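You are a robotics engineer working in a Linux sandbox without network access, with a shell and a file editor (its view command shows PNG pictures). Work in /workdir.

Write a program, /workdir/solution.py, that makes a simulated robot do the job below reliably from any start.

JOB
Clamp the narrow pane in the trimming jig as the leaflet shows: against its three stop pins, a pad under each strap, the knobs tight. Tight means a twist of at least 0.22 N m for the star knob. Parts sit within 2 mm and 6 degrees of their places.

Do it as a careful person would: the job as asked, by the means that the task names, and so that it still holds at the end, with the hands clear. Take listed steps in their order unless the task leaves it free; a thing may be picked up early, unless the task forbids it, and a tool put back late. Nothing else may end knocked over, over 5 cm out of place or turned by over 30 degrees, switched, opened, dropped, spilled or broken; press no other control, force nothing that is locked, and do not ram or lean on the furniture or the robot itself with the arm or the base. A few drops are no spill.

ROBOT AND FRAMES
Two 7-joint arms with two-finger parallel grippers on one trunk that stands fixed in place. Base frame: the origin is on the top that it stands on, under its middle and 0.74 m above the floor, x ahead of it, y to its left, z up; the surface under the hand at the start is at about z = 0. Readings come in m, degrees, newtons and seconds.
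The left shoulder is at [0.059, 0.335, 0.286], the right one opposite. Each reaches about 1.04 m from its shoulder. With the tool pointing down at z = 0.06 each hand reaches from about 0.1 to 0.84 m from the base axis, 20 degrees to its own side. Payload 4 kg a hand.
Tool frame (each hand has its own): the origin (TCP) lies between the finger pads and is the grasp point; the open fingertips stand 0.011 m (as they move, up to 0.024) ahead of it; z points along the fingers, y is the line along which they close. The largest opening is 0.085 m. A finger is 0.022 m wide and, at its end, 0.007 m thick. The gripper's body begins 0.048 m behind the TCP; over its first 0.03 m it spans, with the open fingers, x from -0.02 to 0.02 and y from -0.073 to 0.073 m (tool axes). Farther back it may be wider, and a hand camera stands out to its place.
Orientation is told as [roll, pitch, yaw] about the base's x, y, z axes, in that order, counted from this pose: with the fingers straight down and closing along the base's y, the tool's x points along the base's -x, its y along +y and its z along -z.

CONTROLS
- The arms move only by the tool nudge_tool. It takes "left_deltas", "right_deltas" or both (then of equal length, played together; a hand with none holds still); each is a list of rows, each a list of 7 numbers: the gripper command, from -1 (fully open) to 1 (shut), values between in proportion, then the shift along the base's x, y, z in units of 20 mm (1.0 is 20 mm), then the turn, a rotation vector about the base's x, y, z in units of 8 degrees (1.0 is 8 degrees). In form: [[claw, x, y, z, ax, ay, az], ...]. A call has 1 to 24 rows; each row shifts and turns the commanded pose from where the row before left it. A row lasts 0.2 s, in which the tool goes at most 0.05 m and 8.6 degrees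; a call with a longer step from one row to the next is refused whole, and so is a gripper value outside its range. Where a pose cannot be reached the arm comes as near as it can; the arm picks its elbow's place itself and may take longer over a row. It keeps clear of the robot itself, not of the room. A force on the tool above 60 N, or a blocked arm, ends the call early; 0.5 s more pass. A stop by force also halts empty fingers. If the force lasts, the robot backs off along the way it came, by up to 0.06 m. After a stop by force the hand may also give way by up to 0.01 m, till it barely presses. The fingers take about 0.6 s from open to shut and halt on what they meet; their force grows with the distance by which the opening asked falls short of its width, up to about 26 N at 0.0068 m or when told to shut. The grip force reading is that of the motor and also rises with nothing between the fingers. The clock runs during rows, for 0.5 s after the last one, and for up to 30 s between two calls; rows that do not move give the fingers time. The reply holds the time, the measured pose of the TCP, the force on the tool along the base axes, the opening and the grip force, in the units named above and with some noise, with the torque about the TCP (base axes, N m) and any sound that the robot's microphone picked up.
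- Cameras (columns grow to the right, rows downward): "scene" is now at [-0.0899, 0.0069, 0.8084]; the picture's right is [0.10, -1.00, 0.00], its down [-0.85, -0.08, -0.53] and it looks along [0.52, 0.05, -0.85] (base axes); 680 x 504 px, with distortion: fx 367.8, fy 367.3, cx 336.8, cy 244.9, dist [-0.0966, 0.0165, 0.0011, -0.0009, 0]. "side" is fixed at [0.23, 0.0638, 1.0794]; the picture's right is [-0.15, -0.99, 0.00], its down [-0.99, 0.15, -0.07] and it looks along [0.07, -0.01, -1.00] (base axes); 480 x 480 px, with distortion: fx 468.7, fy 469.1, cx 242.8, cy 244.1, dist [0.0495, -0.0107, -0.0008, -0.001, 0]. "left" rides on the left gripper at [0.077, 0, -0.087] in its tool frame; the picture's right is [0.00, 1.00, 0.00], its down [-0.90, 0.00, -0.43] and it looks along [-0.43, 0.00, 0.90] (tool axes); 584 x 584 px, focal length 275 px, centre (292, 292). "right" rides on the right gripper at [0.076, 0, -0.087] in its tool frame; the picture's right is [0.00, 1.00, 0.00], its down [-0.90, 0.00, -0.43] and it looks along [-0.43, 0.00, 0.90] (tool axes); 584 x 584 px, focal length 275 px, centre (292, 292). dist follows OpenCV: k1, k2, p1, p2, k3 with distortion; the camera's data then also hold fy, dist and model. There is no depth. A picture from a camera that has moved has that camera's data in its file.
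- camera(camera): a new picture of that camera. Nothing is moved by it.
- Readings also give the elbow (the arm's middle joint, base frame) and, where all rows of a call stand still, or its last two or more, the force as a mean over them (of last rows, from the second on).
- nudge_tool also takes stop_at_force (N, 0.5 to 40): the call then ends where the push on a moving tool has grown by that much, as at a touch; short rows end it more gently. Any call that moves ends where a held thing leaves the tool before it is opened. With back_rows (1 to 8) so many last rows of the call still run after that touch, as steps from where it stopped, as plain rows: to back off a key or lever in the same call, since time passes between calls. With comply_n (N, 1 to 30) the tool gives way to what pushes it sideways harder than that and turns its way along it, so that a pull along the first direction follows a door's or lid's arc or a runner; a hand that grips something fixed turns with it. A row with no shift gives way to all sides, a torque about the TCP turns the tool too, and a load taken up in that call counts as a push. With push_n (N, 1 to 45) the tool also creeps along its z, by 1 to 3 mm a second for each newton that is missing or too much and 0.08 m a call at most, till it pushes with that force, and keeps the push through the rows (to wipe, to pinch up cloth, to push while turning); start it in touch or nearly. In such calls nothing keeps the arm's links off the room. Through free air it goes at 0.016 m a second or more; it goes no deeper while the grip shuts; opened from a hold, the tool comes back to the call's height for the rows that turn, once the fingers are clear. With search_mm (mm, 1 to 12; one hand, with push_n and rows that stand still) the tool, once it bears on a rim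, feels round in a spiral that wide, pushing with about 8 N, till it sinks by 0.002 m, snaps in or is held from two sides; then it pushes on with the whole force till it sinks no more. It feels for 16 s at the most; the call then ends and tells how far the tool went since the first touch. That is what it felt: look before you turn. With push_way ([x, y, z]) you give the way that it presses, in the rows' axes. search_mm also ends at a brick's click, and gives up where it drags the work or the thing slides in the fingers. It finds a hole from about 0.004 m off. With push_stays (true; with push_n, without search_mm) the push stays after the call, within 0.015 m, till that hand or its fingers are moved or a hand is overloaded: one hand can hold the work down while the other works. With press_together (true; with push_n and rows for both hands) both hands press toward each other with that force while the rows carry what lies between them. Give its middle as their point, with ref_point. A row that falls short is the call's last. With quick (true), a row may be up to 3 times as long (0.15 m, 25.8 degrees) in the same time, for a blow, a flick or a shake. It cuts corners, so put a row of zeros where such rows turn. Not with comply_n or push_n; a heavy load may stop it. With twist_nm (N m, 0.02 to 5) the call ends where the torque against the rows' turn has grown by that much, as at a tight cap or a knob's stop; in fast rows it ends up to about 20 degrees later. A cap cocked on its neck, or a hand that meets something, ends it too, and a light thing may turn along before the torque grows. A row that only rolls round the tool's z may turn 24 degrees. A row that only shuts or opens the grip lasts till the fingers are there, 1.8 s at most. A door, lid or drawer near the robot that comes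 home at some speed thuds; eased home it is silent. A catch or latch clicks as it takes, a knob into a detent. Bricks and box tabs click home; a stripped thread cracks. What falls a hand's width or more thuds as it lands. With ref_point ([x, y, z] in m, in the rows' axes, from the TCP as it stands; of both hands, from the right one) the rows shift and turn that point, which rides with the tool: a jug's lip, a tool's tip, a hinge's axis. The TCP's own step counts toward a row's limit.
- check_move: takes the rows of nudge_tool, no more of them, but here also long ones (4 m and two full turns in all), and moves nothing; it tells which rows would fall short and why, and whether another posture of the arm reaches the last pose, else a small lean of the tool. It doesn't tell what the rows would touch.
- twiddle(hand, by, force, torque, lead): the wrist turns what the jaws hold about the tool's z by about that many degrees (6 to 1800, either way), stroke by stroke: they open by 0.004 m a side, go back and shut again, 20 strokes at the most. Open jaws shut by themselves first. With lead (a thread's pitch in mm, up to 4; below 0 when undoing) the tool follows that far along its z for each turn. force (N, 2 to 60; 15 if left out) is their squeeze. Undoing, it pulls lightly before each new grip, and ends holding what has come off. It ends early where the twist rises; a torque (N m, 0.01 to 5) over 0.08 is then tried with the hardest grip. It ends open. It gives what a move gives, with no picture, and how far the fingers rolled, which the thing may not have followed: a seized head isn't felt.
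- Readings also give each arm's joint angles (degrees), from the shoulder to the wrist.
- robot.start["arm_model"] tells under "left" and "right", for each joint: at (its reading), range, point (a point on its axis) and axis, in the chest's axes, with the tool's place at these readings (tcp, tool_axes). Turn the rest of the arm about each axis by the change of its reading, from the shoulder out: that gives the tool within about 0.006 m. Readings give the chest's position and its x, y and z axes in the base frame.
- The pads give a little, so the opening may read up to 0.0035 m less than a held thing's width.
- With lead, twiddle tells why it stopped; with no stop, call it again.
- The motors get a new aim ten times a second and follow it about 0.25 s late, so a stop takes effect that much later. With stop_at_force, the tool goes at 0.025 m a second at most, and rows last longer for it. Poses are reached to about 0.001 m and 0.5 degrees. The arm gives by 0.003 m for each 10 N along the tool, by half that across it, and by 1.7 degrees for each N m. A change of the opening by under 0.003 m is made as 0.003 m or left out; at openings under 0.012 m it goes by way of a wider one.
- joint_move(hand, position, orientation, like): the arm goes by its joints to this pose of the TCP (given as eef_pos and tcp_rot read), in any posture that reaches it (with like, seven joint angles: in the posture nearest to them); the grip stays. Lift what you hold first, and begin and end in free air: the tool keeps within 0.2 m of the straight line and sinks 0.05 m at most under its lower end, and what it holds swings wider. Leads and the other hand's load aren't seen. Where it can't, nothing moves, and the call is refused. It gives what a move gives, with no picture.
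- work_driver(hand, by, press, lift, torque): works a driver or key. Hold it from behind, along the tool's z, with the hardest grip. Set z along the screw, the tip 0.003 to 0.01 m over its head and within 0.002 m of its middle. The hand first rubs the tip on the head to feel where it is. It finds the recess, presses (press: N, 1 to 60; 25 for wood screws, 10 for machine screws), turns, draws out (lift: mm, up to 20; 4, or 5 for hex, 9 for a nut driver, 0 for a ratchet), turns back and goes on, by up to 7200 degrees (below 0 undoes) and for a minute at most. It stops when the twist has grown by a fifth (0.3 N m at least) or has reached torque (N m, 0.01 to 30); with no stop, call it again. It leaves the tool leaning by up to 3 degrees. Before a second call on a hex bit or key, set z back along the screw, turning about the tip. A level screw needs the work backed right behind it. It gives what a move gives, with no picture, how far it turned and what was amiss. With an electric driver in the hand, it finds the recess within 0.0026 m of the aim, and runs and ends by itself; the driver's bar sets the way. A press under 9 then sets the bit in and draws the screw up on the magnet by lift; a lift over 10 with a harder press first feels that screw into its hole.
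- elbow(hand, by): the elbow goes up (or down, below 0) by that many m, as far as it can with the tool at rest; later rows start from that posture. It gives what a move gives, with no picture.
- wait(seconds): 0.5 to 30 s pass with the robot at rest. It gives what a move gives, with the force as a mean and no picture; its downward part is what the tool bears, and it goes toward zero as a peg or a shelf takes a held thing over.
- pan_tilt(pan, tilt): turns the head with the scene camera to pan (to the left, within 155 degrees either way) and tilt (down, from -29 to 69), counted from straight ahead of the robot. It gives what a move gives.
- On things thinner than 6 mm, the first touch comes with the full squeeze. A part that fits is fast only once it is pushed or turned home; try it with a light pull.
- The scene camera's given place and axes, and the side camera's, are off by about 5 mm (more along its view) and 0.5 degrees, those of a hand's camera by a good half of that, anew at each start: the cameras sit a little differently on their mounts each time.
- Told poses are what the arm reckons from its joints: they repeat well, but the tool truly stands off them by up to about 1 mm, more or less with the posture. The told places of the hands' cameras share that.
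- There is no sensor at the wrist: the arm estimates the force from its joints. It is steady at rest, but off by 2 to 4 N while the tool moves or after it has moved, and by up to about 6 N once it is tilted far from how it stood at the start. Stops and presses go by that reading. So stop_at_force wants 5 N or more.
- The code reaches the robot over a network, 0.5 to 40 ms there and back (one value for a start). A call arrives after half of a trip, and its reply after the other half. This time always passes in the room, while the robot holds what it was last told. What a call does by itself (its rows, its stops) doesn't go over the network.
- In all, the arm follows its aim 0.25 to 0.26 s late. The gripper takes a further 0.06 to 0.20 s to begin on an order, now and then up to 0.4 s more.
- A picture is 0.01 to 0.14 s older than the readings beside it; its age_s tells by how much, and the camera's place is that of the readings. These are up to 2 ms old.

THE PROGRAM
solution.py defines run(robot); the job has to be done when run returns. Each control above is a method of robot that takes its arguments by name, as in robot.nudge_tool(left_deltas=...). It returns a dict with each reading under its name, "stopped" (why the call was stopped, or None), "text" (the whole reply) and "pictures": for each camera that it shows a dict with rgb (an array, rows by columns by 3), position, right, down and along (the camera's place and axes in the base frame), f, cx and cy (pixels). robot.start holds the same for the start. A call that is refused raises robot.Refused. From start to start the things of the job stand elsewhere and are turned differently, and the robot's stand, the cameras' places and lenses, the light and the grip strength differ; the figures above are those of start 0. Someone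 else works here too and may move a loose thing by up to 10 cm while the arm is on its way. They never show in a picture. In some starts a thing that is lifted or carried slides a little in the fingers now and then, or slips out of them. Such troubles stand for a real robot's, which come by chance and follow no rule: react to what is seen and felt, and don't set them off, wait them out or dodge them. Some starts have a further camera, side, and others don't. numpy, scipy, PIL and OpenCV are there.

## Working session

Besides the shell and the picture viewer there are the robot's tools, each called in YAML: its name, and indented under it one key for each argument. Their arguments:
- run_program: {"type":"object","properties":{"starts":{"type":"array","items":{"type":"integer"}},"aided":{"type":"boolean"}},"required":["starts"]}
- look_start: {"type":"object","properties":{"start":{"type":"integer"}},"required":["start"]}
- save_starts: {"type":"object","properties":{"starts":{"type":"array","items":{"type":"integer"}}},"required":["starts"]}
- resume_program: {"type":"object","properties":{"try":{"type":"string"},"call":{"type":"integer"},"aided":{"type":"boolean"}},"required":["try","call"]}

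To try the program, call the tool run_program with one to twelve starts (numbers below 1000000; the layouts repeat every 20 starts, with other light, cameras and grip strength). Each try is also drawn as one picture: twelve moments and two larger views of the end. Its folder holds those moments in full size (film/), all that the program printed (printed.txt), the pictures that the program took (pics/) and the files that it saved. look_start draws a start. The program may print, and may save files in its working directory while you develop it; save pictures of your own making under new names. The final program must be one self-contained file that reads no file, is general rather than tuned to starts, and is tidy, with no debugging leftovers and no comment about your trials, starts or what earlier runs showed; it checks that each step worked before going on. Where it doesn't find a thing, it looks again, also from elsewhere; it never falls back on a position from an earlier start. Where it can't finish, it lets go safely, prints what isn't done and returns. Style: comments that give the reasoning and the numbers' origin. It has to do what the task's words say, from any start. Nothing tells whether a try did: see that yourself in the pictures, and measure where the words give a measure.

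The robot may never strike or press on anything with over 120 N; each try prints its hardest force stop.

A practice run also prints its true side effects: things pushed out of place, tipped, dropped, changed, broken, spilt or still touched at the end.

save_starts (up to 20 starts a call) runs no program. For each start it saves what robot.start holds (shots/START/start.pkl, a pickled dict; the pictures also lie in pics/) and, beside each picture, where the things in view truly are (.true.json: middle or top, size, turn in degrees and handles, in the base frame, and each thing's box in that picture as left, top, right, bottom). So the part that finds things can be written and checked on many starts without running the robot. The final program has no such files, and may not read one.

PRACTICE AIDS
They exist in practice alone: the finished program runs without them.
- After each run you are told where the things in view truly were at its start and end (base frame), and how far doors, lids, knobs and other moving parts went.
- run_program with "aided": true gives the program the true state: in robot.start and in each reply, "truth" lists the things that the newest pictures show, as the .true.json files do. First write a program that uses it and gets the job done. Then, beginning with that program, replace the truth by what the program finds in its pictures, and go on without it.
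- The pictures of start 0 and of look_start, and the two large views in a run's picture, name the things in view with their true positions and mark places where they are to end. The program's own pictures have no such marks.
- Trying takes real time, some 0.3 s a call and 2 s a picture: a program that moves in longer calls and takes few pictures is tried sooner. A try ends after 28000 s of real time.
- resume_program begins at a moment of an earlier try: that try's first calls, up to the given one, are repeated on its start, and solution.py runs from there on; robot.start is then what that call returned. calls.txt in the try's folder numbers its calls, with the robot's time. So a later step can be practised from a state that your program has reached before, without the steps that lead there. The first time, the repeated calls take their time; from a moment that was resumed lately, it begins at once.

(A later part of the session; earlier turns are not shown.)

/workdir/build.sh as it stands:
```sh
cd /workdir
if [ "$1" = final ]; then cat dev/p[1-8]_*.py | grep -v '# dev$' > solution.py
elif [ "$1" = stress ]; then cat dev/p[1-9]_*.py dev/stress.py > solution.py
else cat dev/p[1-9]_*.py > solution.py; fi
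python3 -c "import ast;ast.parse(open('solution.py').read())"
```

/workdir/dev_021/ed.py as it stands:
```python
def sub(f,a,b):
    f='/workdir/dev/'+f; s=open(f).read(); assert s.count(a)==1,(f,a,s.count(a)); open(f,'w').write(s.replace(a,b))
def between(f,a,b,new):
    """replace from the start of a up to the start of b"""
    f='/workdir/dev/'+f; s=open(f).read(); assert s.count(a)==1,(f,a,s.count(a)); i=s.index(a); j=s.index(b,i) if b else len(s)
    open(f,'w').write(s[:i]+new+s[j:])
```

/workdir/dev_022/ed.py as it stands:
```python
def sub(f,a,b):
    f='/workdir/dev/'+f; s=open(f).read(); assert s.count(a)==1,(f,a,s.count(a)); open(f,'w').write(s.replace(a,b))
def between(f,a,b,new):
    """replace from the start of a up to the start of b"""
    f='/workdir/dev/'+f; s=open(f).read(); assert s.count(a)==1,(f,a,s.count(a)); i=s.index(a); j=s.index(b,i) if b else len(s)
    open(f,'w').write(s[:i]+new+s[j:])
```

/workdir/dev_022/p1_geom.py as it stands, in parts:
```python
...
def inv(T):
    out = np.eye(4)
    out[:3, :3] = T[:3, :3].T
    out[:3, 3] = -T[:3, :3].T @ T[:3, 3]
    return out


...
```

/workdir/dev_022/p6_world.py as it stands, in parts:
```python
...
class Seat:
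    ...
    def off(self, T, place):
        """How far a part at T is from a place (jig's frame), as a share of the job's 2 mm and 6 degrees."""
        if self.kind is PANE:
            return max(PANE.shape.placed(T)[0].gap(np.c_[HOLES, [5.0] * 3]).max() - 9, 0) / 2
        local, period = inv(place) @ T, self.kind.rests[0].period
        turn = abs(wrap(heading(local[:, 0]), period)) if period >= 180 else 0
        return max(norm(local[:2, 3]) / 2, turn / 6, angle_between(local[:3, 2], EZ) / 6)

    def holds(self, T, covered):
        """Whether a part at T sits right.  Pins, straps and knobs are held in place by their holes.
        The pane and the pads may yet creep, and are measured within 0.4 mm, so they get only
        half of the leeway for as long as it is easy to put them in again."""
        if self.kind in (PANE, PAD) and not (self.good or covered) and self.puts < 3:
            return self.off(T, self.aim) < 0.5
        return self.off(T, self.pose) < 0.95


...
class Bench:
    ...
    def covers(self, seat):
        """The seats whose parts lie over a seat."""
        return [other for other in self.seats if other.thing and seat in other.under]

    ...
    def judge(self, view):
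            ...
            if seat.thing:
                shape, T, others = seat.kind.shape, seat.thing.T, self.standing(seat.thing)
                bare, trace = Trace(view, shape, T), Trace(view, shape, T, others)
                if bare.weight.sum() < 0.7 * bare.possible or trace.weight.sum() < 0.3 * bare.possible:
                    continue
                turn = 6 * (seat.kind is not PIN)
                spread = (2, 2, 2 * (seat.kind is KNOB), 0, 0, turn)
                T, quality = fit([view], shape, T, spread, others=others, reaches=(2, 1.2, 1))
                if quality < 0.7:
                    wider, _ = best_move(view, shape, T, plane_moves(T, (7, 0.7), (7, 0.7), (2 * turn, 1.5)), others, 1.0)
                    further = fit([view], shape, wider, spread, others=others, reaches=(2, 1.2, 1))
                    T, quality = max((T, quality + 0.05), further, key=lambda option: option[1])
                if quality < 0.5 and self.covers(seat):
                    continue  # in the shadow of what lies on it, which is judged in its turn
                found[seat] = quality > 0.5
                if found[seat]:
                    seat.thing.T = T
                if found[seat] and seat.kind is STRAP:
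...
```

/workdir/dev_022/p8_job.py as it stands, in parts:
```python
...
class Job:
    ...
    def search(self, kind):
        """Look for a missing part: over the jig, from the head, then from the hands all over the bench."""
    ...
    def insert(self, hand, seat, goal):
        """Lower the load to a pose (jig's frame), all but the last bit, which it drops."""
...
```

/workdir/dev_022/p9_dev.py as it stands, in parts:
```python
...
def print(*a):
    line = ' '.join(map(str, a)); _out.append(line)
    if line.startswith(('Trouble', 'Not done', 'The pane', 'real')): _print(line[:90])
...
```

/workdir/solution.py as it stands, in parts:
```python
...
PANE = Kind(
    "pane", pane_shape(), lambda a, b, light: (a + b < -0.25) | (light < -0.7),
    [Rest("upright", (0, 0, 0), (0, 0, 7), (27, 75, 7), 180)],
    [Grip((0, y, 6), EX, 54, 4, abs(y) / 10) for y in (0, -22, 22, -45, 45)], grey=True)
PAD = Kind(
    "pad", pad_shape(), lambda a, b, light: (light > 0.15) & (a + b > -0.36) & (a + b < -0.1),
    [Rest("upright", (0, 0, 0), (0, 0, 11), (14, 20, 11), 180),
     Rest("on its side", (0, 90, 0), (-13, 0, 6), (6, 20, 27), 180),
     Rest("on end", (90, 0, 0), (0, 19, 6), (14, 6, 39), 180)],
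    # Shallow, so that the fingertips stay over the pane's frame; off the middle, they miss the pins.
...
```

```bash
cd /workdir; python3 - <<'E'
import cv2,numpy as np
ims=[cv2.imread('runs/022_start81/pics/%s_left.png'%n) for n in (482,486,489,492)]
cv2.imwrite('/tmp/v81.png',np.vstack([np.hstack(ims[:2]),np.hstack(ims[2:])]))
E
for d in runs/021_start* runs/023_start81; do echo $d $(awk '/== None/{f=1} f' $d/dev.txt | grep -c "\[pic"); done; awk '/== None/{f=1} f' runs/023_start81/dev.txt | cut -c1-120
```

```text
runs/021_start49 1
runs/021_start50 1
runs/021_start51 1
runs/021_start52 1
runs/021_start53 1
runs/021_start54 1
runs/021_start55 1
runs/021_start57 1
runs/021_start58 1
runs/021_start59 1
runs/021_start60 1
runs/021_start61 1
runs/023_start81 1
== None t=1150
      hop left [315.  59. 145.] 0 [ 21.  24. -35. 114.  19.  47.  84.] off 1.0 1158.9
      [pic 90 call 457]
      jig [-0.11  0.41 -0.21] -0.11 0.87
      judge end stop pin [-0.2  0.1  0. ] 30.0 q0.95 off 0.13 
      judge left stop pin [-0.3 -0.3 -0. ] 30.0 q0.73 off 0.22 
      judge right stop pin [-0.4 -0.3 -0. ] 60.0 q0.83 off 0.25 
      judge pane [-0.7  0.5 -0. ] -179.9 q0.72 off 0.00 
      judge left pad [-0.4 -0.3  0. ] 0.2 q0.85 off 0.24 
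      judge right pad [-0.2 -0.3  0. ] 179.9 q0.88 off 0.18 
      nose 0.85 0.39
      judge left strap [0.4 0.4 0. ] 0.1 q0.83 off 0.27 
      nose 0.76 0.63
      judge right strap [-0.3  0.1  0. ] -0.0 q0.78 off 0.15 
      judge left star knob [-0.5 -0.6 -7.9] 53.6 q0.87 off 0.40 
      judge right star knob [-0.8 -0.  -7.4] -3.4 q0.93 off 0.42 
      hop left [308. 209. 193.] 0 [-10.   6. -39. 125.   5.  50.  80.] off 3.0 1163.5
      hop left [302. 360. 241.] 0 [-49.  -5. -39. 124.  -4.  60.  78.] off 1.0 1166.2
      hop left [296. 511. 288.] 0 [-121.   10.  -94.  110.   11.   71.   76.] off 12.0 1169.5
      hop left [290. 662. 336.] 0 [-88.  16. -44.  87.  11.  82.  73.] off 3.0 1172.1
The pane is clamped.
```

View /tmp/v81.png

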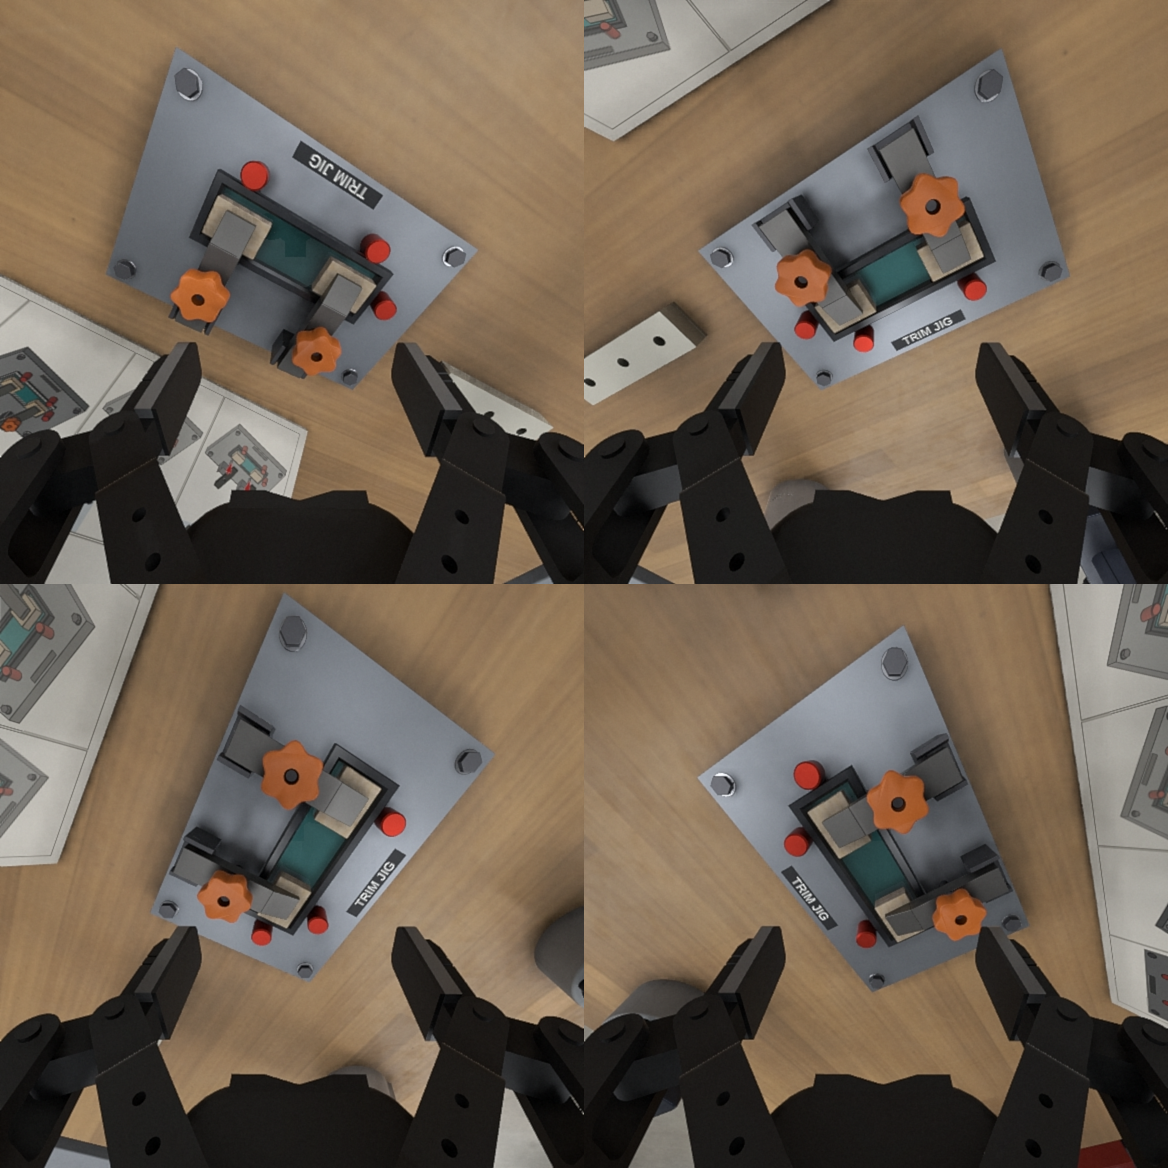

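```bash
cd /workdir; python3 - <<'E'
import sys
sys.path.insert(0,'dev')
from ed import *
sub('p6_world.py','''                if quality < 0.7:
                    wider, _''','''                # The fit may have caught the wrong one of two parallel edges, so a fault is looked at twice.
                if quality < 0.7 or not seat.holds(inv(self.jig) @ T, self.covers(seat)):
                    wider, _''')
E
sh build.sh; python3 dev/t_judge.py 022_start81 305 50 262 +6 293 +7 327 +8 362 +9 390 down 482 486 489 492 | grep "==\|pad"; grep -c "NOT GOOD" runs/0{18,19,20,21}_start*/dev.txt | grep -v ":0"
```

```text
== 262
      judge left pad [-0.2  0.6 -0. ] 0.2 q0.92 off 0.32 
      judge right pad [-0.  -0.3  0. ] -0.6 q0.95 off 0.17 
== 293
      judge left pad [-0.1  0.4  0. ] -0.0 q0.94 off 0.23 
      judge right pad [-0.2 -0.6  0. ] -0.1 q0.89 off 0.30 
== 327
      judge left pad [-0.3  0.6  0. ] 0.5 q0.73 off 0.33 
      judge right pad [-1.3 -0.5  0. ] -0.1 q0.70 off 0.71 
== 362
      judge left pad [-0.2  0.4  0. ] -0.1 q0.93 off 0.22 
      judge right pad [-0.3 -0.7  0. ] -0.9 q0.94 off 0.38 
== 390
      judge left pad [-0.8  0.4  0. ] 0.2 q0.87 off 0.46 
      judge right pad [-0.8 -0.5  0. ] -1.1 q0.91 off 0.47 
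== 482
      judge left pad [-0.1  0.1  0. ] 0.3 q0.88 off 0.08 
      judge right pad [ 0.5 -0.7  0. ] -0.4 q0.86 off 0.43 
== 486
      judge left pad [-0.5  0.1  0. ] 0.6 q0.91 off 0.23 
      judge right pad [ 0.2 -0.7  0. ] -0.4 q0.94 off 0.38 
== 489
      judge left pad [-0.5  0.2  0. ] 0.3 q0.95 off 0.26 
      judge right pad [ 0.3 -0.9  0. ] -0.3 q0.87 off 0.46 
== 492
      judge left pad [-0.5  0.3  0. ] 0.4 q0.84 off 0.28 
      judge right pad [ 0.3 -0.6  0. ] -1.0 q0.93 off 0.35 
runs/018_start29/dev.txt:1
runs/018_start31/dev.txt:1
runs/018_start41/dev.txt:1
runs/018_start42/dev.txt:1
runs/018_start43/dev.txt:1
runs/018_start47/dev.txt:1
runs/019_start1001/dev.txt:3
runs/019_start1008/dev.txt:7
runs/019_start1020/dev.txt:5
runs/019_start1025/dev.txt:2
runs/019_start1029/dev.txt:7
runs/020_start1001/dev.txt:6
runs/020_start1029/dev.txt:6
runs/020_start1032/dev.txt:2
runs/021_start59/dev.txt:4
```

```bash
cd /workdir; sh build.sh final; diff /tmp/final_022.py solution.py
```

```text
1407c1407,1408
<                 if quality < 0.7:
---
>                 # The fit may have caught the wrong one of two parallel edges, so a fault is looked at twice.
>                 if quality < 0.7 or not seat.holds(inv(self.jig) @ T, self.covers(seat)):
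```

run_program:
  starts: [200,301,404,507,608,709,813,914,2016,3017,4018,5019]

```text
start 200: the program ran to its end; ended at 1090 s after 442 calls; force stops 0; side effects: none; picture: runs/024_start200/film.png
truly, at the start (base frame, m): stop pin middle [0.623, 0.27, 0.017], turned -155.0 degrees; stop pin middle [0.467, 0.415, 0.017], turned 75.0 degrees; stop pin middle [0.341, 0.265, 0.017], turned 166.0 degrees; narrow framed pane middle [0.208, 0.266, 0.005], turned -80.0 degrees; plywood pad middle [0.214, 0.067, 0.006], turned 170.0 degrees; short clamp strap middle [0.424, -0.09, 0.006], turned -36.0 degrees; plywood pad middle [0.265, -0.182, 0.006], turned 146.0 degrees; short clamp strap middle [0.305, -0.061, 0.006], turned -93.0 degrees; star knob middle [0.25, -0.293, 0.011], turned 73.0 degrees; star knob middle [0.345, -0.218, 0.011], turned -38.0 degrees; pin block middle [0.405, 0.37, 0.01], turned -90.0 degrees; leaflet middle [0.602, -0.023, 0.133], turned -91.0 degrees
truly, at the end (base frame, m): stop pin middle [0.319, 0.05, 0.023], turned 146.0 degrees; stop pin middle [0.319, 0.15, 0.023], turned 15.0 degrees; stop pin middle [0.355, 0.184, 0.023], turned 164.0 degrees; narrow framed pane middle [0.355, 0.1, 0.025], turned -90.0 degrees; plywood pad middle [0.355, 0.055, 0.034], turned -90.0 degrees; short clamp strap middle [0.392, 0.145, 0.046], turned -90.0 degrees; plywood pad middle [0.355, 0.144, 0.034], turned 90.0 degrees; short clamp strap middle [0.392, 0.055, 0.046], turned -90.0 degrees; star knob middle [0.399, 0.145, 0.063], turned 50.0 degrees; star knob middle [0.399, 0.055, 0.063], turned -67.0 degrees
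The pane is clamped.

start 301: the program ran to its end; ended at 1128 s after 448 calls; force stops 0; side effects: none; picture: runs/024_start301/film.png
truly, at the start (base frame, m): stop pin middle [0.286, 0.277, 0.017], turned -149.0 degrees; stop pin middle [0.423, 0.266, 0.017], turned -134.0 degrees; stop pin middle [0.466, 0.204, 0.017], turned -169.0 degrees; narrow framed pane middle [0.099, 0.165, 0.005], turned 33.0 degrees; plywood pad middle [0.141, 0.051, 0.006], turned 128.0 degrees; short clamp strap middle [0.388, -0.186, 0.006], turned -61.0 degrees; plywood pad middle [0.132, -0.185, 0.006], turned 59.0 degrees; short clamp strap middle [0.269, -0.159, 0.006], turned 54.0 degrees; star knob middle [0.17, -0.313, 0.011], turned -134.0 degrees; star knob middle [0.306, -0.369, 0.011], turned -79.0 degrees; leaflet middle [0.568, -0.04, 0.133], turned -95.0 degrees; pin block middle [0.355, 0.32, 0.01], turned -90.0 degrees; tape measure middle [0.675, -0.43, 0.033], turned -115.0 degrees
truly, at the end (base frame, m): stop pin middle [0.268, 0.0, 0.023], turned -151.0 degrees; stop pin middle [0.268, 0.1, 0.023], turned -163.0 degrees; stop pin middle [0.305, 0.134, 0.023], turned 162.0 degrees; narrow framed pane middle [0.304, 0.049, 0.025], turned 90.0 degrees; plywood pad middle [0.305, 0.005, 0.034], turned 90.0 degrees; short clamp strap middle [0.343, 0.095, 0.046], turned -90.0 degrees; plywood pad middle [0.305, 0.093, 0.034], turned 90.0 degrees; short clamp strap middle [0.343, 0.005, 0.046], turned -90.0 degrees; star knob middle [0.349, 0.005, 0.063], turned 175.0 degrees; star knob middle [0.349, 0.095, 0.063], turned 146.0 degrees
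The pane is clamped.

start 404: the program ran to its end; ended at 1528 s after 562 calls; force stops 0; side effects: none; picture: runs/024_start404/film.png
truly, at the start (base frame, m): stop pin middle [0.489, 0.353, 0.017], turned 87.0 degrees; stop pin middle [0.48, 0.219, 0.017], turned 86.0 degrees; stop pin middle [0.42, 0.162, 0.009], turned -175.0 degrees; narrow framed pane middle [0.276, 0.31, 0.005], turned -84.0 degrees; plywood pad middle [0.217, -0.059, 0.006], turned -28.0 degrees; short clamp strap middle [0.339, -0.195, 0.006], turned -67.0 degrees; plywood pad middle [0.31, -0.285, 0.006], turned 109.0 degrees; short clamp strap middle [0.473, -0.201, 0.006], turned -83.0 degrees; star knob middle [0.216, -0.216, 0.011], turned 149.0 degrees; star knob middle [0.381, -0.281, 0.011], turned 31.0 degrees; pin block middle [0.405, 0.27, 0.01], turned -90.0 degrees; leaflet middle [0.678, 0.079, 0.133], turned -85.0 degrees; tape measure middle [0.725, -0.48, 0.033], turned -115.0 degrees
truly, at the end (base frame, m): stop pin middle [0.318, 0.05, 0.023], turned 33.0 degrees; stop pin middle [0.355, 0.085, 0.023], turned 55.0 degrees; stop pin middle [0.318, -0.05, 0.023], turned 80.0 degrees; narrow framed pane middle [0.355, 0.001, 0.025], turned -90.0 degrees; plywood pad middle [0.355, 0.045, 0.034], turned 90.0 degrees; short clamp strap middle [0.393, -0.046, 0.046], turned -89.0 degrees; plywood pad middle [0.354, -0.046, 0.034], turned 90.0 degrees; short clamp strap middle [0.393, 0.044, 0.046], turned -90.0 degrees; star knob middle [0.399, -0.045, 0.063], turned 139.0 degrees; star knob middle [0.399, 0.045, 0.063], turned -11.0 degrees
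Trouble: the stop pin slipped out of the left hand.
Trouble: the stop pin isn't seen well in the hand.
Trouble: the stop pin slipped out of the right hand.
The pane is clamped.

start 507: the program ran to its end; ended at 1105 s after 426 calls; force stops 0; side effects: none; picture: runs/024_start507/film.png
truly, at the start (base frame, m): stop pin middle [0.344, 0.385, 0.017], turned 165.0 degrees; stop pin middle [0.361, 0.298, 0.017], turned -101.0 degrees; stop pin middle [0.489, 0.114, 0.023], turned -92.0 degrees; narrow framed pane middle [0.174, 0.254, 0.005], turned -69.0 degrees; plywood pad middle [0.144, -0.029, 0.006], turned 171.0 degrees; short clamp strap middle [0.397, -0.204, 0.006], turned -45.0 degrees; plywood pad middle [0.288, -0.234, 0.006], turned -7.0 degrees; short clamp strap middle [0.418, -0.323, 0.006], turned 61.0 degrees; star knob middle [0.186, -0.392, 0.011], turned -139.0 degrees; star knob middle [0.459, -0.44, 0.011], turned 1.0 degrees; pin block middle [0.491, 0.164, 0.01], turned -92.0 degrees; leaflet middle [0.636, 0.017, 0.133], turned -92.0 degrees
truly, at the end (base frame, m): stop pin middle [0.355, 0.085, 0.023], turned 107.0 degrees; stop pin middle [0.318, 0.05, 0.023], turned -133.0 degrees; stop pin middle [0.318, -0.05, 0.023], turned -118.0 degrees; narrow framed pane middle [0.354, 0.001, 0.025], turned -90.0 degrees; plywood pad middle [0.355, -0.046, 0.034], turned -90.0 degrees; short clamp strap middle [0.393, 0.045, 0.046], turned -90.0 degrees; plywood pad middle [0.354, 0.045, 0.034], turned -90.0 degrees; short clamp strap middle [0.392, -0.045, 0.046], turned -90.0 degrees; star knob middle [0.399, -0.045, 0.063], turned 149.0 degrees; star knob middle [0.399, 0.045, 0.063], turned 11.0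 degrees
The pane is clamped.

start 608: the program ran to its end; ended at 1298 s after 487 calls; force stops 0; side effects: none; picture: runs/024_start608/film.png
truly, at the start (base frame, m): stop pin middle [0.268, 0.037, 0.017], turned -120.0 degrees; stop pin middle [0.259, 0.118, 0.017], turned -124.0 degrees; stop pin middle [0.442, 0.073, 0.017], turned 52.0 degrees; narrow framed pane middle [0.152, 0.072, 0.005], turned -47.0 degrees; plywood pad middle [0.138, -0.29, 0.006], turned -177.0 degrees; short clamp strap middle [0.373, -0.403, 0.006], turned 1.0 degrees; plywood pad middle [0.16, -0.422, 0.006], turned -23.0 degrees; short clamp strap middle [0.47, -0.527, 0.006], turned 179.0 degrees; star knob middle [0.261, -0.633, 0.011], turned 106.0 degrees; star knob middle [0.358, -0.558, 0.011], turned 171.0 degrees; pin block middle [0.355, 0.07, 0.01], turned -90.0 degrees; leaflet middle [0.6, -0.222, 0.133], turned -93.0 degrees
truly, at the end (base frame, m): stop pin middle [0.268, -0.15, 0.023], turned -120.0 degrees; stop pin middle [0.305, -0.115, 0.023], turned -152.0 degrees; stop pin middle [0.268, -0.25, 0.023], turned 172.0 degrees; narrow framed pane middle [0.304, -0.2, 0.025], turned -90.0 degrees; plywood pad middle [0.305, -0.155, 0.034], turned -91.0 degrees; short clamp strap middle [0.342, -0.244, 0.046], turned -90.0 degrees; plywood pad middle [0.304, -0.245, 0.034], turned 90.0 degrees; short clamp strap middle [0.343, -0.155, 0.046], turned -90.0 degrees; star knob middle [0.349, -0.245, 0.063], turned 146.0 degrees; star knob middle [0.349, -0.155, 0.063], turned -155.0 degrees
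Trouble: the stop pin isn't where it seemed to be.
The pane is clamped.

start 709: the program ran to its end; ended at 1299 s after 531 calls; force stops 0; side effects: none; picture: runs/024_start709/film.png
truly, at the start (base frame, m): stop pin middle [0.506, 0.388, 0.017], turned 116.0 degrees; stop pin middle [0.509, 0.286, 0.017], turned -132.0 degrees; stop pin middle [0.263, 0.167, 0.017], turned -70.0 degrees; narrow framed pane middle [0.214, 0.299, 0.005], turned -57.0 degrees; plywood pad middle [0.308, -0.193, 0.006], turned -4.0 degrees; short clamp strap middle [0.417, -0.179, 0.006], turned 74.0 degrees; plywood pad middle [0.361, -0.331, 0.006], turned -121.0 degrees; short clamp strap middle [0.443, -0.299, 0.006], turned 21.0 degrees; star knob middle [0.196, -0.303, 0.011], turned 128.0 degrees; star knob middle [0.37, -0.257, 0.011], turned -122.0 degrees; pin block middle [0.405, 0.27, 0.01], turned -90.0 degrees; leaflet middle [0.625, -0.042, 0.133], turned -78.0 degrees
truly, at the end (base frame, m): stop pin middle [0.319, -0.05, 0.023], turned 58.0 degrees; stop pin middle [0.319, 0.05, 0.023], turned 170.0 degrees; stop pin middle [0.355, 0.084, 0.023], turned -67.0 degrees; narrow framed pane middle [0.355, 0.0, 0.025], turned -90.0 degrees; plywood pad middle [0.355, 0.045, 0.034], turned -90.0 degrees; short clamp strap middle [0.392, -0.046, 0.046], turned -90.0 degrees; plywood pad middle [0.355, -0.045, 0.034], turned -90.0 degrees; short clamp strap middle [0.392, 0.045, 0.046], turned -90.0 degrees; star knob middle [0.399, 0.045, 0.063], turned 109.0 degrees; star knob middle [0.399, -0.045, 0.063], turned -152.0 degrees
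Trouble: the pad isn't where it seemed to be.
Trouble: the strap slipped out of the left hand.
The pane is clamped.

start 813: the program ran to its end; ended at 1027 s after 452 calls; force stops 0; side effects: none; picture: runs/024_start813/film.png
truly, at the start (base frame, m): stop pin middle [0.284, 0.024, 0.017], turned -118.0 degrees; stop pin middle [0.459, 0.111, 0.017], turned -40.0 degrees; stop pin middle [0.45, -0.044, 0.017], turned 51.0 degrees; narrow framed pane middle [0.165, -0.007, 0.005], turned 148.0 degrees; plywood pad middle [0.186, -0.375, 0.006], turned 66.0 degrees; short clamp strap middle [0.433, -0.324, 0.006], turned -45.0 degrees; plywood pad middle [0.327, -0.49, 0.006], turned -3.0 degrees; short clamp strap middle [0.35, -0.412, 0.006], turned 175.0 degrees; star knob middle [0.171, -0.528, 0.011], turned -121.0 degrees; star knob middle [0.466, -0.55, 0.011], turned -167.0 degrees; leaflet middle [0.634, -0.139, 0.133], turned -82.0 degrees; pin block middle [0.355, 0.07, 0.01], turned -90.0 degrees; tape measure middle [0.675, -0.68, 0.033], turned -115.0 degrees; masking tape middle [0.665, 0.28, 0.013], turned -90.0 degrees
truly, at the end (base frame, m): stop pin middle [0.269, -0.15, 0.023], turned -117.0 degrees; stop pin middle [0.269, -0.25, 0.023], turned -71.0 degrees; stop pin middle [0.305, -0.115, 0.023], turned 21.0 degrees; narrow framed pane middle [0.305, -0.2, 0.025], turned 90.0 degrees; plywood pad middle [0.304, -0.244, 0.034], turned 90.0 degrees; short clamp strap middle [0.343, -0.155, 0.046], turned -90.0 degrees; plywood pad middle [0.305, -0.155, 0.034], turned 90.0 degrees; short clamp strap middle [0.343, -0.245, 0.046], turned -90.0 degrees; star knob middle [0.349, -0.155, 0.063], turned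 -92.0 degrees; star knob middle [0.349, -0.245, 0.063], turned -154.0 degrees
Trouble: the pane slipped out of the left hand.
The pane is clamped.

start 914: the program ran to its end; ended at 1111 s after 486 calls; force stops 0; side effects: none; picture: runs/024_start914/film.png
truly, at the start (base frame, m): stop pin middle [0.515, 0.33, 0.017], turned 160.0 degrees; stop pin middle [0.472, 0.273, 0.017], turned -139.0 degrees; stop pin middle [0.486, 0.114, 0.017], turned 136.0 degrees; narrow framed pane middle [0.274, 0.234, 0.005], turned -142.0 degrees; plywood pad middle [0.235, -0.15, 0.006], turned -38.0 degrees; short clamp strap middle [0.453, -0.189, 0.006], turned 74.0 degrees; plywood pad middle [0.141, -0.142, 0.006], turned 136.0 degrees; short clamp strap middle [0.419, -0.25, 0.006], turned -102.0 degrees; star knob middle [0.208, -0.331, 0.011], turned 19.0 degrees; star knob middle [0.35, -0.331, 0.011], turned -74.0 degrees; leaflet middle [0.645, 0.078, 0.133], turned -85.0 degrees; pin block middle [0.405, 0.27, 0.01], turned -90.0 degrees; tape measure middle [0.725, -0.48, 0.033], turned -115.0 degrees
truly, at the end (base frame, m): stop pin middle [0.319, -0.05, 0.023], turned 93.0 degrees; stop pin middle [0.355, 0.085, 0.023], turned -172.0 degrees; stop pin middle [0.318, 0.05, 0.023], turned 107.0 degrees; narrow framed pane middle [0.355, 0.001, 0.025], turned -90.0 degrees; plywood pad middle [0.355, 0.045, 0.034], turned -90.0 degrees; short clamp strap middle [0.392, 0.045, 0.046], turned -90.0 degrees; plywood pad middle [0.354, -0.045, 0.034], turned -90.0 degrees; short clamp strap middle [0.392, -0.045, 0.046], turned -90.0 degrees; star knob middle [0.399, -0.045, 0.063], turned -2.0 degrees; star knob middle [0.399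, 0.045, 0.063], turned -70.0 degrees
Trouble: the stop pin slipped out of the left hand.
The pane is clamped.

start 2016: the program ran to its end; ended at 1306 s after 454 calls; force stops 0; side effects: none; picture: runs/024_start2016/film.png
truly, at the start (base frame, m): stop pin middle [0.334, 0.252, 0.017], turned -57.0 degrees; stop pin middle [0.491, 0.27, 0.017], turned -134.0 degrees; stop pin middle [0.502, 0.052, 0.017], turned 141.0 degrees; narrow framed pane middle [0.2, 0.174, 0.005], turned -77.0 degrees; plywood pad middle [0.233, -0.115, 0.006], turned 7.0 degrees; short clamp strap middle [0.387, -0.192, 0.006], turned -95.0 degrees; plywood pad middle [0.069, -0.107, 0.006], turned 38.0 degrees; short clamp strap middle [0.375, -0.142, 0.006], turned -93.0 degrees; star knob middle [0.335, -0.247, 0.011], turned -63.0 degrees; star knob middle [0.401, -0.412, 0.011], turned -113.0 degrees; leaflet middle [0.667, 0.039, 0.133], turned -83.0 degrees; pin block middle [0.405, 0.27, 0.01], turned -90.0 degrees; tape measure middle [0.725, -0.48, 0.033], turned -115.0 degrees
truly, at the end (base frame, m): stop pin middle [0.355, 0.085, 0.023], turned -59.0 degrees; stop pin middle [0.319, 0.05, 0.023], turned -164.0 degrees; stop pin middle [0.318, -0.05, 0.023], turned 114.0 degrees; narrow framed pane middle [0.355, 0.001, 0.025], turned -90.0 degrees; plywood pad middle [0.356, -0.045, 0.034], turned 90.0 degrees; short clamp strap middle [0.393, 0.044, 0.046], turned -90.0 degrees; plywood pad middle [0.354, 0.045, 0.034], turned 90.0 degrees; short clamp strap middle [0.392, -0.046, 0.046], turned -90.0 degrees; star knob middle [0.399, -0.045, 0.063], turned -99.0 degrees; star knob middle [0.399, 0.045, 0.063], turned -102.0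 degrees
The pane is clamped.

start 3017: the program ran to its end; ended at 1148 s after 452 calls; force stops 0; side effects: none; picture: runs/024_start3017/film.png
truly, at the start (base frame, m): stop pin middle [0.512, 0.227, 0.017], turned 61.0 degrees; stop pin middle [0.317, 0.109, 0.017], turned -150.0 degrees; stop pin middle [0.507, 0.044, 0.017], turned -150.0 degrees; narrow framed pane middle [0.159, 0.02, 0.005], turned -75.0 degrees; plywood pad middle [0.186, -0.192, 0.006], turned -96.0 degrees; short clamp strap middle [0.397, -0.289, 0.006], turned -149.0 degrees; plywood pad middle [0.26, -0.358, 0.006], turned 157.0 degrees; short clamp strap middle [0.476, -0.294, 0.006], turned 16.0 degrees; star knob middle [0.189, -0.322, 0.011], turned -101.0 degrees; star knob middle [0.268, -0.457, 0.011], turned 120.0 degrees; leaflet middle [0.657, -0.097, 0.133], turned -85.0 degrees; tape measure middle [0.725, -0.58, 0.033], turned -115.0 degrees; pin block middle [0.405, 0.17, 0.01], turned -90.0 degrees
truly, at the end (base frame, m): stop pin middle [0.318, -0.05, 0.023], turned 32.0 degrees; stop pin middle [0.318, -0.15, 0.023], turned -76.0 degrees; stop pin middle [0.355, -0.016, 0.023], turned 178.0 degrees; narrow framed pane middle [0.354, -0.101, 0.025], turned 90.0 degrees; plywood pad middle [0.355, -0.145, 0.034], turned -89.0 degrees; short clamp strap middle [0.392, -0.055, 0.046], turned -90.0 degrees; plywood pad middle [0.355, -0.056, 0.034], turned 90.0 degrees; short clamp strap middle [0.392, -0.145, 0.046], turned -90.0 degrees; star knob middle [0.399, -0.145, 0.063], turned -127.0 degrees; star knob middle [0.399, -0.055, 0.063], turned 140.0 degrees
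Trouble: the stop pin isn't where it seemed to be.
The pane is clamped.

start 4018: the program ran to its end; ended at 1051 s after 431 calls; force stops 0; side effects: none; picture: runs/024_start4018/film.png
truly, at the start (base frame, m): stop pin middle [0.581, 0.34, 0.017], turned 45.0 degrees; stop pin middle [0.389, 0.406, 0.023], turned -98.0 degrees; stop pin middle [0.329, 0.311, 0.017], turned -129.0 degrees; narrow framed pane middle [0.232, 0.238, 0.005], turned -118.0 degrees; plywood pad middle [0.178, 0.028, 0.006], turned -54.0 degrees; short clamp strap middle [0.404, -0.12, 0.006], turned -102.0 degrees; plywood pad middle [0.198, -0.127, 0.006], turned -144.0 degrees; short clamp strap middle [0.433, -0.208, 0.006], turned -132.0 degrees; star knob middle [0.105, -0.218, 0.011], turned 179.0 degrees; star knob middle [0.283, -0.321, 0.011], turned -151.0 degrees; pin block middle [0.389, 0.406, 0.01], turned -98.0 degrees; leaflet middle [0.598, -0.024, 0.133], turned -92.0 degrees; masking tape middle [0.715, 0.58, 0.013], turned -90.0 degrees
truly, at the end (base frame, m): stop pin middle [0.319, 0.05, 0.023], turned -14.0 degrees; stop pin middle [0.318, 0.15, 0.023], turned -126.0 degrees; stop pin middle [0.355, 0.184, 0.023], turned -130.0 degrees; narrow framed pane middle [0.355, 0.1, 0.025], turned -90.0 degrees; plywood pad middle [0.355, 0.145, 0.034], turned -90.0 degrees; short clamp strap middle [0.393, 0.055, 0.046], turned -90.0 degrees; plywood pad middle [0.355, 0.055, 0.034], turned -90.0 degrees; short clamp strap middle [0.392, 0.145, 0.046], turned -90.0 degrees; star knob middle [0.399, 0.055, 0.063], turned -179.0 degrees; star knob middle [0.399, 0.145, 0.063], turned -157.0 degrees; pin block middle [0.389, 0.406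, 0.01], turned -98.0 degrees
The pane is clamped.

start 5019: the program ran to its end; ended at 1197 s after 461 calls; force stops 0; side effects: none; picture: runs/024_start5019/film.png
truly, at the start (base frame, m): stop pin middle [0.36, -0.083, 0.017], turned -104.0 degrees; stop pin middle [0.467, 0.045, 0.017], turned -152.0 degrees; stop pin middle [0.469, -0.09, 0.017], turned -128.0 degrees; narrow framed pane middle [0.216, -0.004, 0.005], turned 158.0 degrees; plywood pad middle [0.187, -0.365, 0.006], turned -11.0 degrees; short clamp strap middle [0.381, -0.484, 0.006], turned 104.0 degrees; plywood pad middle [0.264, -0.417, 0.006], turned -133.0 degrees; short clamp strap middle [0.395, -0.64, 0.006], turned -177.0 degrees; star knob middle [0.166, -0.529, 0.011], turned 79.0 degrees; star knob middle [0.314, -0.631, 0.011], turned 38.0 degrees; pin block middle [0.405, 0.02, 0.01], turned -90.0 degrees; leaflet middle [0.586, -0.359, 0.133], turned -102.0 degrees
truly, at the end (base frame, m): stop pin middle [0.355, -0.166, 0.023], turned -105.0 degrees; stop pin middle [0.318, -0.3, 0.023], turned 177.0 degrees; stop pin middle [0.318, -0.2, 0.023], turned -124.0 degrees; narrow framed pane middle [0.355, -0.25, 0.025], turned 90.0 degrees; plywood pad middle [0.355, -0.295, 0.034], turned 90.0 degrees; short clamp strap middle [0.392, -0.205, 0.046], turned -90.0 degrees; plywood pad middle [0.354, -0.205, 0.034], turned -90.0 degrees; short clamp strap middle [0.392, -0.295, 0.046], turned -90.0 degrees; star knob middle [0.399, -0.205, 0.063], turned 117.0 degrees; star knob middle [0.399, -0.295, 0.063], turned 59.0 degrees; brass end plate middle [0.405, 0.9, 0.005], turned -90.0 degrees
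Trouble: the stop pin isn't where it seemed to be.
The pane is clamped.
```

```bash
cd /workdir; python3 dev/t_measure.py 024_start301 305 50 170 290 | grep -v "q0.[0-3]. pane"; grep -c . runs/024_start301/calls.txt; grep -n twiddle runs/024_start301/calls.txt
```

```text
183_right.json [306. 126. 215.] jig q0.86 pane [-0.5  0.2] q0.75 | left pad - | right pad -
211_left.json [304. 173. 201.] jig q0.66 pane [-0.3  0.4] q0.63 | left pad - | right pad -
213_left.json [304. 172. 150.] jig q0.62 pane [-0.5  0.4] q0.55 | left pad - | right pad -
228_left.json [305. 172. 220.] jig q0.85 pane [-0.5  0.3] q0.84 | left pad [-0.5 -1.4] q0.94 | right pad -
232_left.json [239.  58. 232.] jig q0.86 pane [-0.5  0.3] q0.76 | left pad [-0.2 -0.9] q0.91 | right pad -
235_left.json [371.  58. 231.] jig q0.92 pane [-0.6  0.2] q0.75 | left pad [-0.7 -0.9] q0.91 | right pad -
263_right.json [287.   6. 230.] jig q0.77 pane [-0.6  0.1] q0.63 | left pad [-0.8 -0.8] q0.91 | right pad -
265_right.json [286.   6. 179.] jig q0.65 pane [-0.5 -0.2] q0.69 | left pad [-0.5 -0.7] q0.89 | right pad [-0.7 -0.7] q0.58
282_right.json [287.   6. 248.] jig q0.81 pane [-0.7 -0.5] q0.88 | left pad [-0.9 -1.4] q0.93 | right pad [0.2 0.5] q0.86
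299_right.json [269.  96. 198.] jig q0.67 pane [-0.7 -0.4] q0.72 | left pad [-0.4 -1.7] q0.86 | right pad [-0.1  0.2] q0.85
301_right.json [269.  96. 188.] jig q0.67 pane [-0.7 -0.4] q0.71 | left pad [-0.4 -1.6] q0.83 | right pad [-0.   0.2] q0.84
308_right.json [271.  95. 220.] jig q0.79 pane [-0.8 -0.4] q0.81 | left pad [-1.8 -1.6] q0.70 | right pad [0.2 0.1] q0.88
311_right.json [228.  96. 232.] jig q0.79 pane [-0.8 -0.3] q0.77 | left pad [-0.6 -1.7] q0.88 | right pad [0.2 0.2] q0.89
314_right.json [370. 134. 232.] jig q0.86 pane [-0.3 -0.3] q0.70 | left pad [-0.9 -1.7] q0.86 | right pad [-0.5  0.3] q0.92
341_left.json [270.   6. 199.] jig q0.64 pane [-0.6 -0.7] q0.82 | left pad [-0.5 -1.5] q0.89 | right pad [0.  0.4] q0.87
343_left.json [270.   7. 188.] jig q0.62 pane [-0.6 -0.6] q0.77 | left pad [-0.3 -1.3] q0.92 | right pad [0.2 0.4] q0.90
350_left.json [270.   6. 221.] jig q0.75 pane [-0.6 -0.6] q0.85 | left pad [-1.4 -1.5] q0.75 | right pad [0.  0.4] q0.86
353_left.json [228.  96. 232.] jig q0.74 pane [-0.7 -0.3] q0.79 | left pad [-0.3 -1.6] q0.96 | right pad [0.1 0.3] q0.92
373_left.json [300.  96. 224.] jig q0.60 pane [-0.4 -0.6] q0.90 | left pad [-0.3 -2.1] q0.87 | right pad [-0.1 -0.3] q0.95
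375_left.json [300.  96. 212.] jig q0.62 pane [-0.6 -0.3] q0.88 | left pad [-0.4 -1.8] q0.91 | right pad [-0.1  0.2] q0.96
381_left.json [300.  95. 238.] jig q0.65 pane [-0.6 -0.4] q0.89 | left pad [-0.4 -1.7] q0.95 | right pad [-0.   0.2] q0.96
402_left.json [434.  56. 172.] jig q0.42 pane - | left pad - | right pad -
414_left.json [434.  55. 198.] jig q0.41 pane - | left pad - | right pad [-2.5 -1.5] q0.71
417_left.json [239.  57. 232.] jig q0.64 pane [-0.6 -0.5] q0.76 | left pad [-0.4 -1.6] q0.93 | right pad [0.1 0.3] q0.87
420_left.json [424. 112. 209.] jig q0.69 pane [-0.5 -0.7] q0.61 | left pad [-1.  -1.8] q0.70 | right pad -
428_left.json [423. 112. 210.] jig q0.70 pane [-0.6 -0.7] q0.63 | left pad [-1.1 -1.8] q0.87 | right pad -
437_left.json [424. 112. 209.] jig q0.70 pane [-0.5 -0.7] q0.62 | left pad [-1.1 -1.8] q0.86 | right pad -
441_left.json [426.  14. 209.] jig q0.67 pane [-0.8 -0.6] q0.65 | left pad [-0.9 -1.5] q0.81 | right pad [-0.6  0.3] q0.76
448_left.json [426.  14. 209.] jig q0.68 pane [-0.8 -0.5] q0.65 | left pad [-1.  -1.6] q0.82 | right pad [-0.5  0.3] q0.77
460_left.json [425.  13. 210.] jig q0.47 pane [0.2 2.4] q0.58 | left pad [ 0.4 -0.2] q0.74 | right pad [ 0.8 -0.3] q0.60
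468_left.json [425.  14. 210.] jig q0.48 pane - | left pad [0.6 0.7] q0.76 | right pad [0.8 0.5] q0.59
474_left.json [426.  14. 210.] jig q0.66 pane [-0.8 -0.5] q0.65 | left pad [-0.9 -1.5] q0.77 | right pad [-0.3  0.3] q0.79
478_left.json [423. 111. 210.] jig q0.69 pane [-0.5 -0.7] q0.62 | left pad [-1.  -1.8] q0.84 | right pad -
485_left.json [424. 112. 209.] jig q0.69 pane [-0.4 -0.7] q0.62 | left pad [-0.8 -1.8] q0.89 | right pad -
491_left.json [424. 112. 209.] jig q0.69 pane [-0.4 -0.7] q0.63 | left pad [-0.8 -1.8] q0.89 | right pad -
495_left.json [249.  21. 231.] jig q0.68 pane [-0.6 -0.5] q0.72 | left pad [-0.4 -1.6] q0.92 | right pad [0.2 0.4] q0.90
448
376:376 713.2 s twiddle
384:384 790.0 s twiddle
394:394 868.4 s twiddle
405:405 947.8 s twiddle
412:412 1002.7 s twiddle
418:418 1025.8 s twiddle
428:428 1077.2 s twiddle
434:434 1101.0 s twiddle
```

```bash
cd /workdir; python3 - <<'E'
import re,glob,numpy as np
rows=[];fin=[]
for f in sorted(glob.glob('runs/018_start*/dev.txt')+glob.glob('runs/021_start*/dev.txt')+glob.glob('runs/023_start*/dev.txt')):
    covered={'left':False,'right':False}; good={'left':False,'right':False}; last={}
    for l in open(f):
        m=re.search(r'put strap in (left|right) strap',l)
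        if m: covered[m[1]]=True
        m=re.search(r'put pad in (left|right) pad',l)
        if m: good[m[1]]=False; covered[m[1]]=False
        m=re.search(r'judge (left|right) pad \[(.*?)\] (\S+) q(\S+) off (\S+)',l)
        if m:
            x,y,_=map(float,m[2].split())
            if good[m[1]] and not covered[m[1]]: rows.append((np.hypot(x+.5,y)/2,f.split('/')[1],m[1],x,y,m[4]))
            good[m[1]]='NOT GOOD' not in l; last[m[1]]=np.hypot(x,y)
    fin+=last.values()
rows.sort(reverse=True)
print(len(rows)); [print(r) for r in rows[:12]]
print(np.round(sorted(fin)[::-1],2))
E
```

```text
52
(np.float64(0.6800735254367722), '018_start31', 'left', 0.3, 1.1, '0.88')
(np.float64(0.5408326913195984), '021_start59', 'left', -1.1, 0.9, '0.92')
(np.float64(0.5220153254455275), '018_start29', 'left', -0.8, 1.0, '0.95')
(np.float64(0.49497474683058323), '018_start41', 'left', -1.2, 0.7, '0.78')
(np.float64(0.4743416490252569), '018_start42', 'right', -0.2, -0.9, '0.82')
(np.float64(0.4609772228646444), '021_start54', 'right', -0.3, -0.9, '0.85')
(np.float64(0.45276925690687087), '021_start58', 'left', -0.4, 0.9, '0.92')
(np.float64(0.42720018726587655), '021_start60', 'right', -1.3, 0.3, '0.82')
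(np.float64(0.42720018726587655), '018_start47', 'left', -0.2, 0.8, '0.82')
(np.float64(0.4242640687119285), '018_start41', 'right', 0.1, -0.6, '0.64')
(np.float64(0.3905124837953327), '021_start55', 'right', 0.0, -0.6, '0.93')
(np.float64(0.3905124837953327), '021_start52', 'left', 0.1, -0.5, '0.89')
[1.42 1.22 1.21 0.92 0.9  0.86 0.85 0.81 0.81 0.78 0.78 0.76 0.76 0.76
 0.71 0.67 0.67 0.67 0.64 0.63 0.63 0.61 0.61 0.6  0.58 0.58 0.58 0.58
 0.57 0.51 0.51 0.5  0.5  0.5  0.45 0.45 0.42 0.41 0.41 0.4  0.36 0.36
 0.36 0.22 0.22 0.22 0.22 0.22 0.2  0.14]
```

```bash
cd /workdir; cp solution.py /tmp/final_024.py; rm -rf dev_024; cp -r dev dev_024; python3 - <<'E'
import sys
sys.path.insert(0,'dev')
from ed import *
sub('p6_world.py','''so they get only
        half of the leeway for as long as it is easy to put them in again."""
        if self.kind in (PANE, PAD) and not (self.good or covered) and self.puts < 3:
            return self.off(T, self.aim) < 0.5
''','''so they get only
        about half of the leeway for as long as it is easy to put them in again."""
        if self.kind in (PANE, PAD) and not covered and self.puts < 3:
            return self.off(T, self.aim) < (0.6 if self.good else 0.5)
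''')
E
sh build.sh final; diff /tmp/final_024.py solution.py
```

```text
1216,1218c1216,1218
<         half of the leeway for as long as it is easy to put them in again."""
<         if self.kind in (PANE, PAD) and not (self.good or covered) and self.puts < 3:
<             return self.off(T, self.aim) < 0.5
---
>         about half of the leeway for as long as it is easy to put them in again."""
>         if self.kind in (PANE, PAD) and not covered and self.puts < 3:
>             return self.off(T, self.aim) < (0.6 if self.good else 0.5)
```

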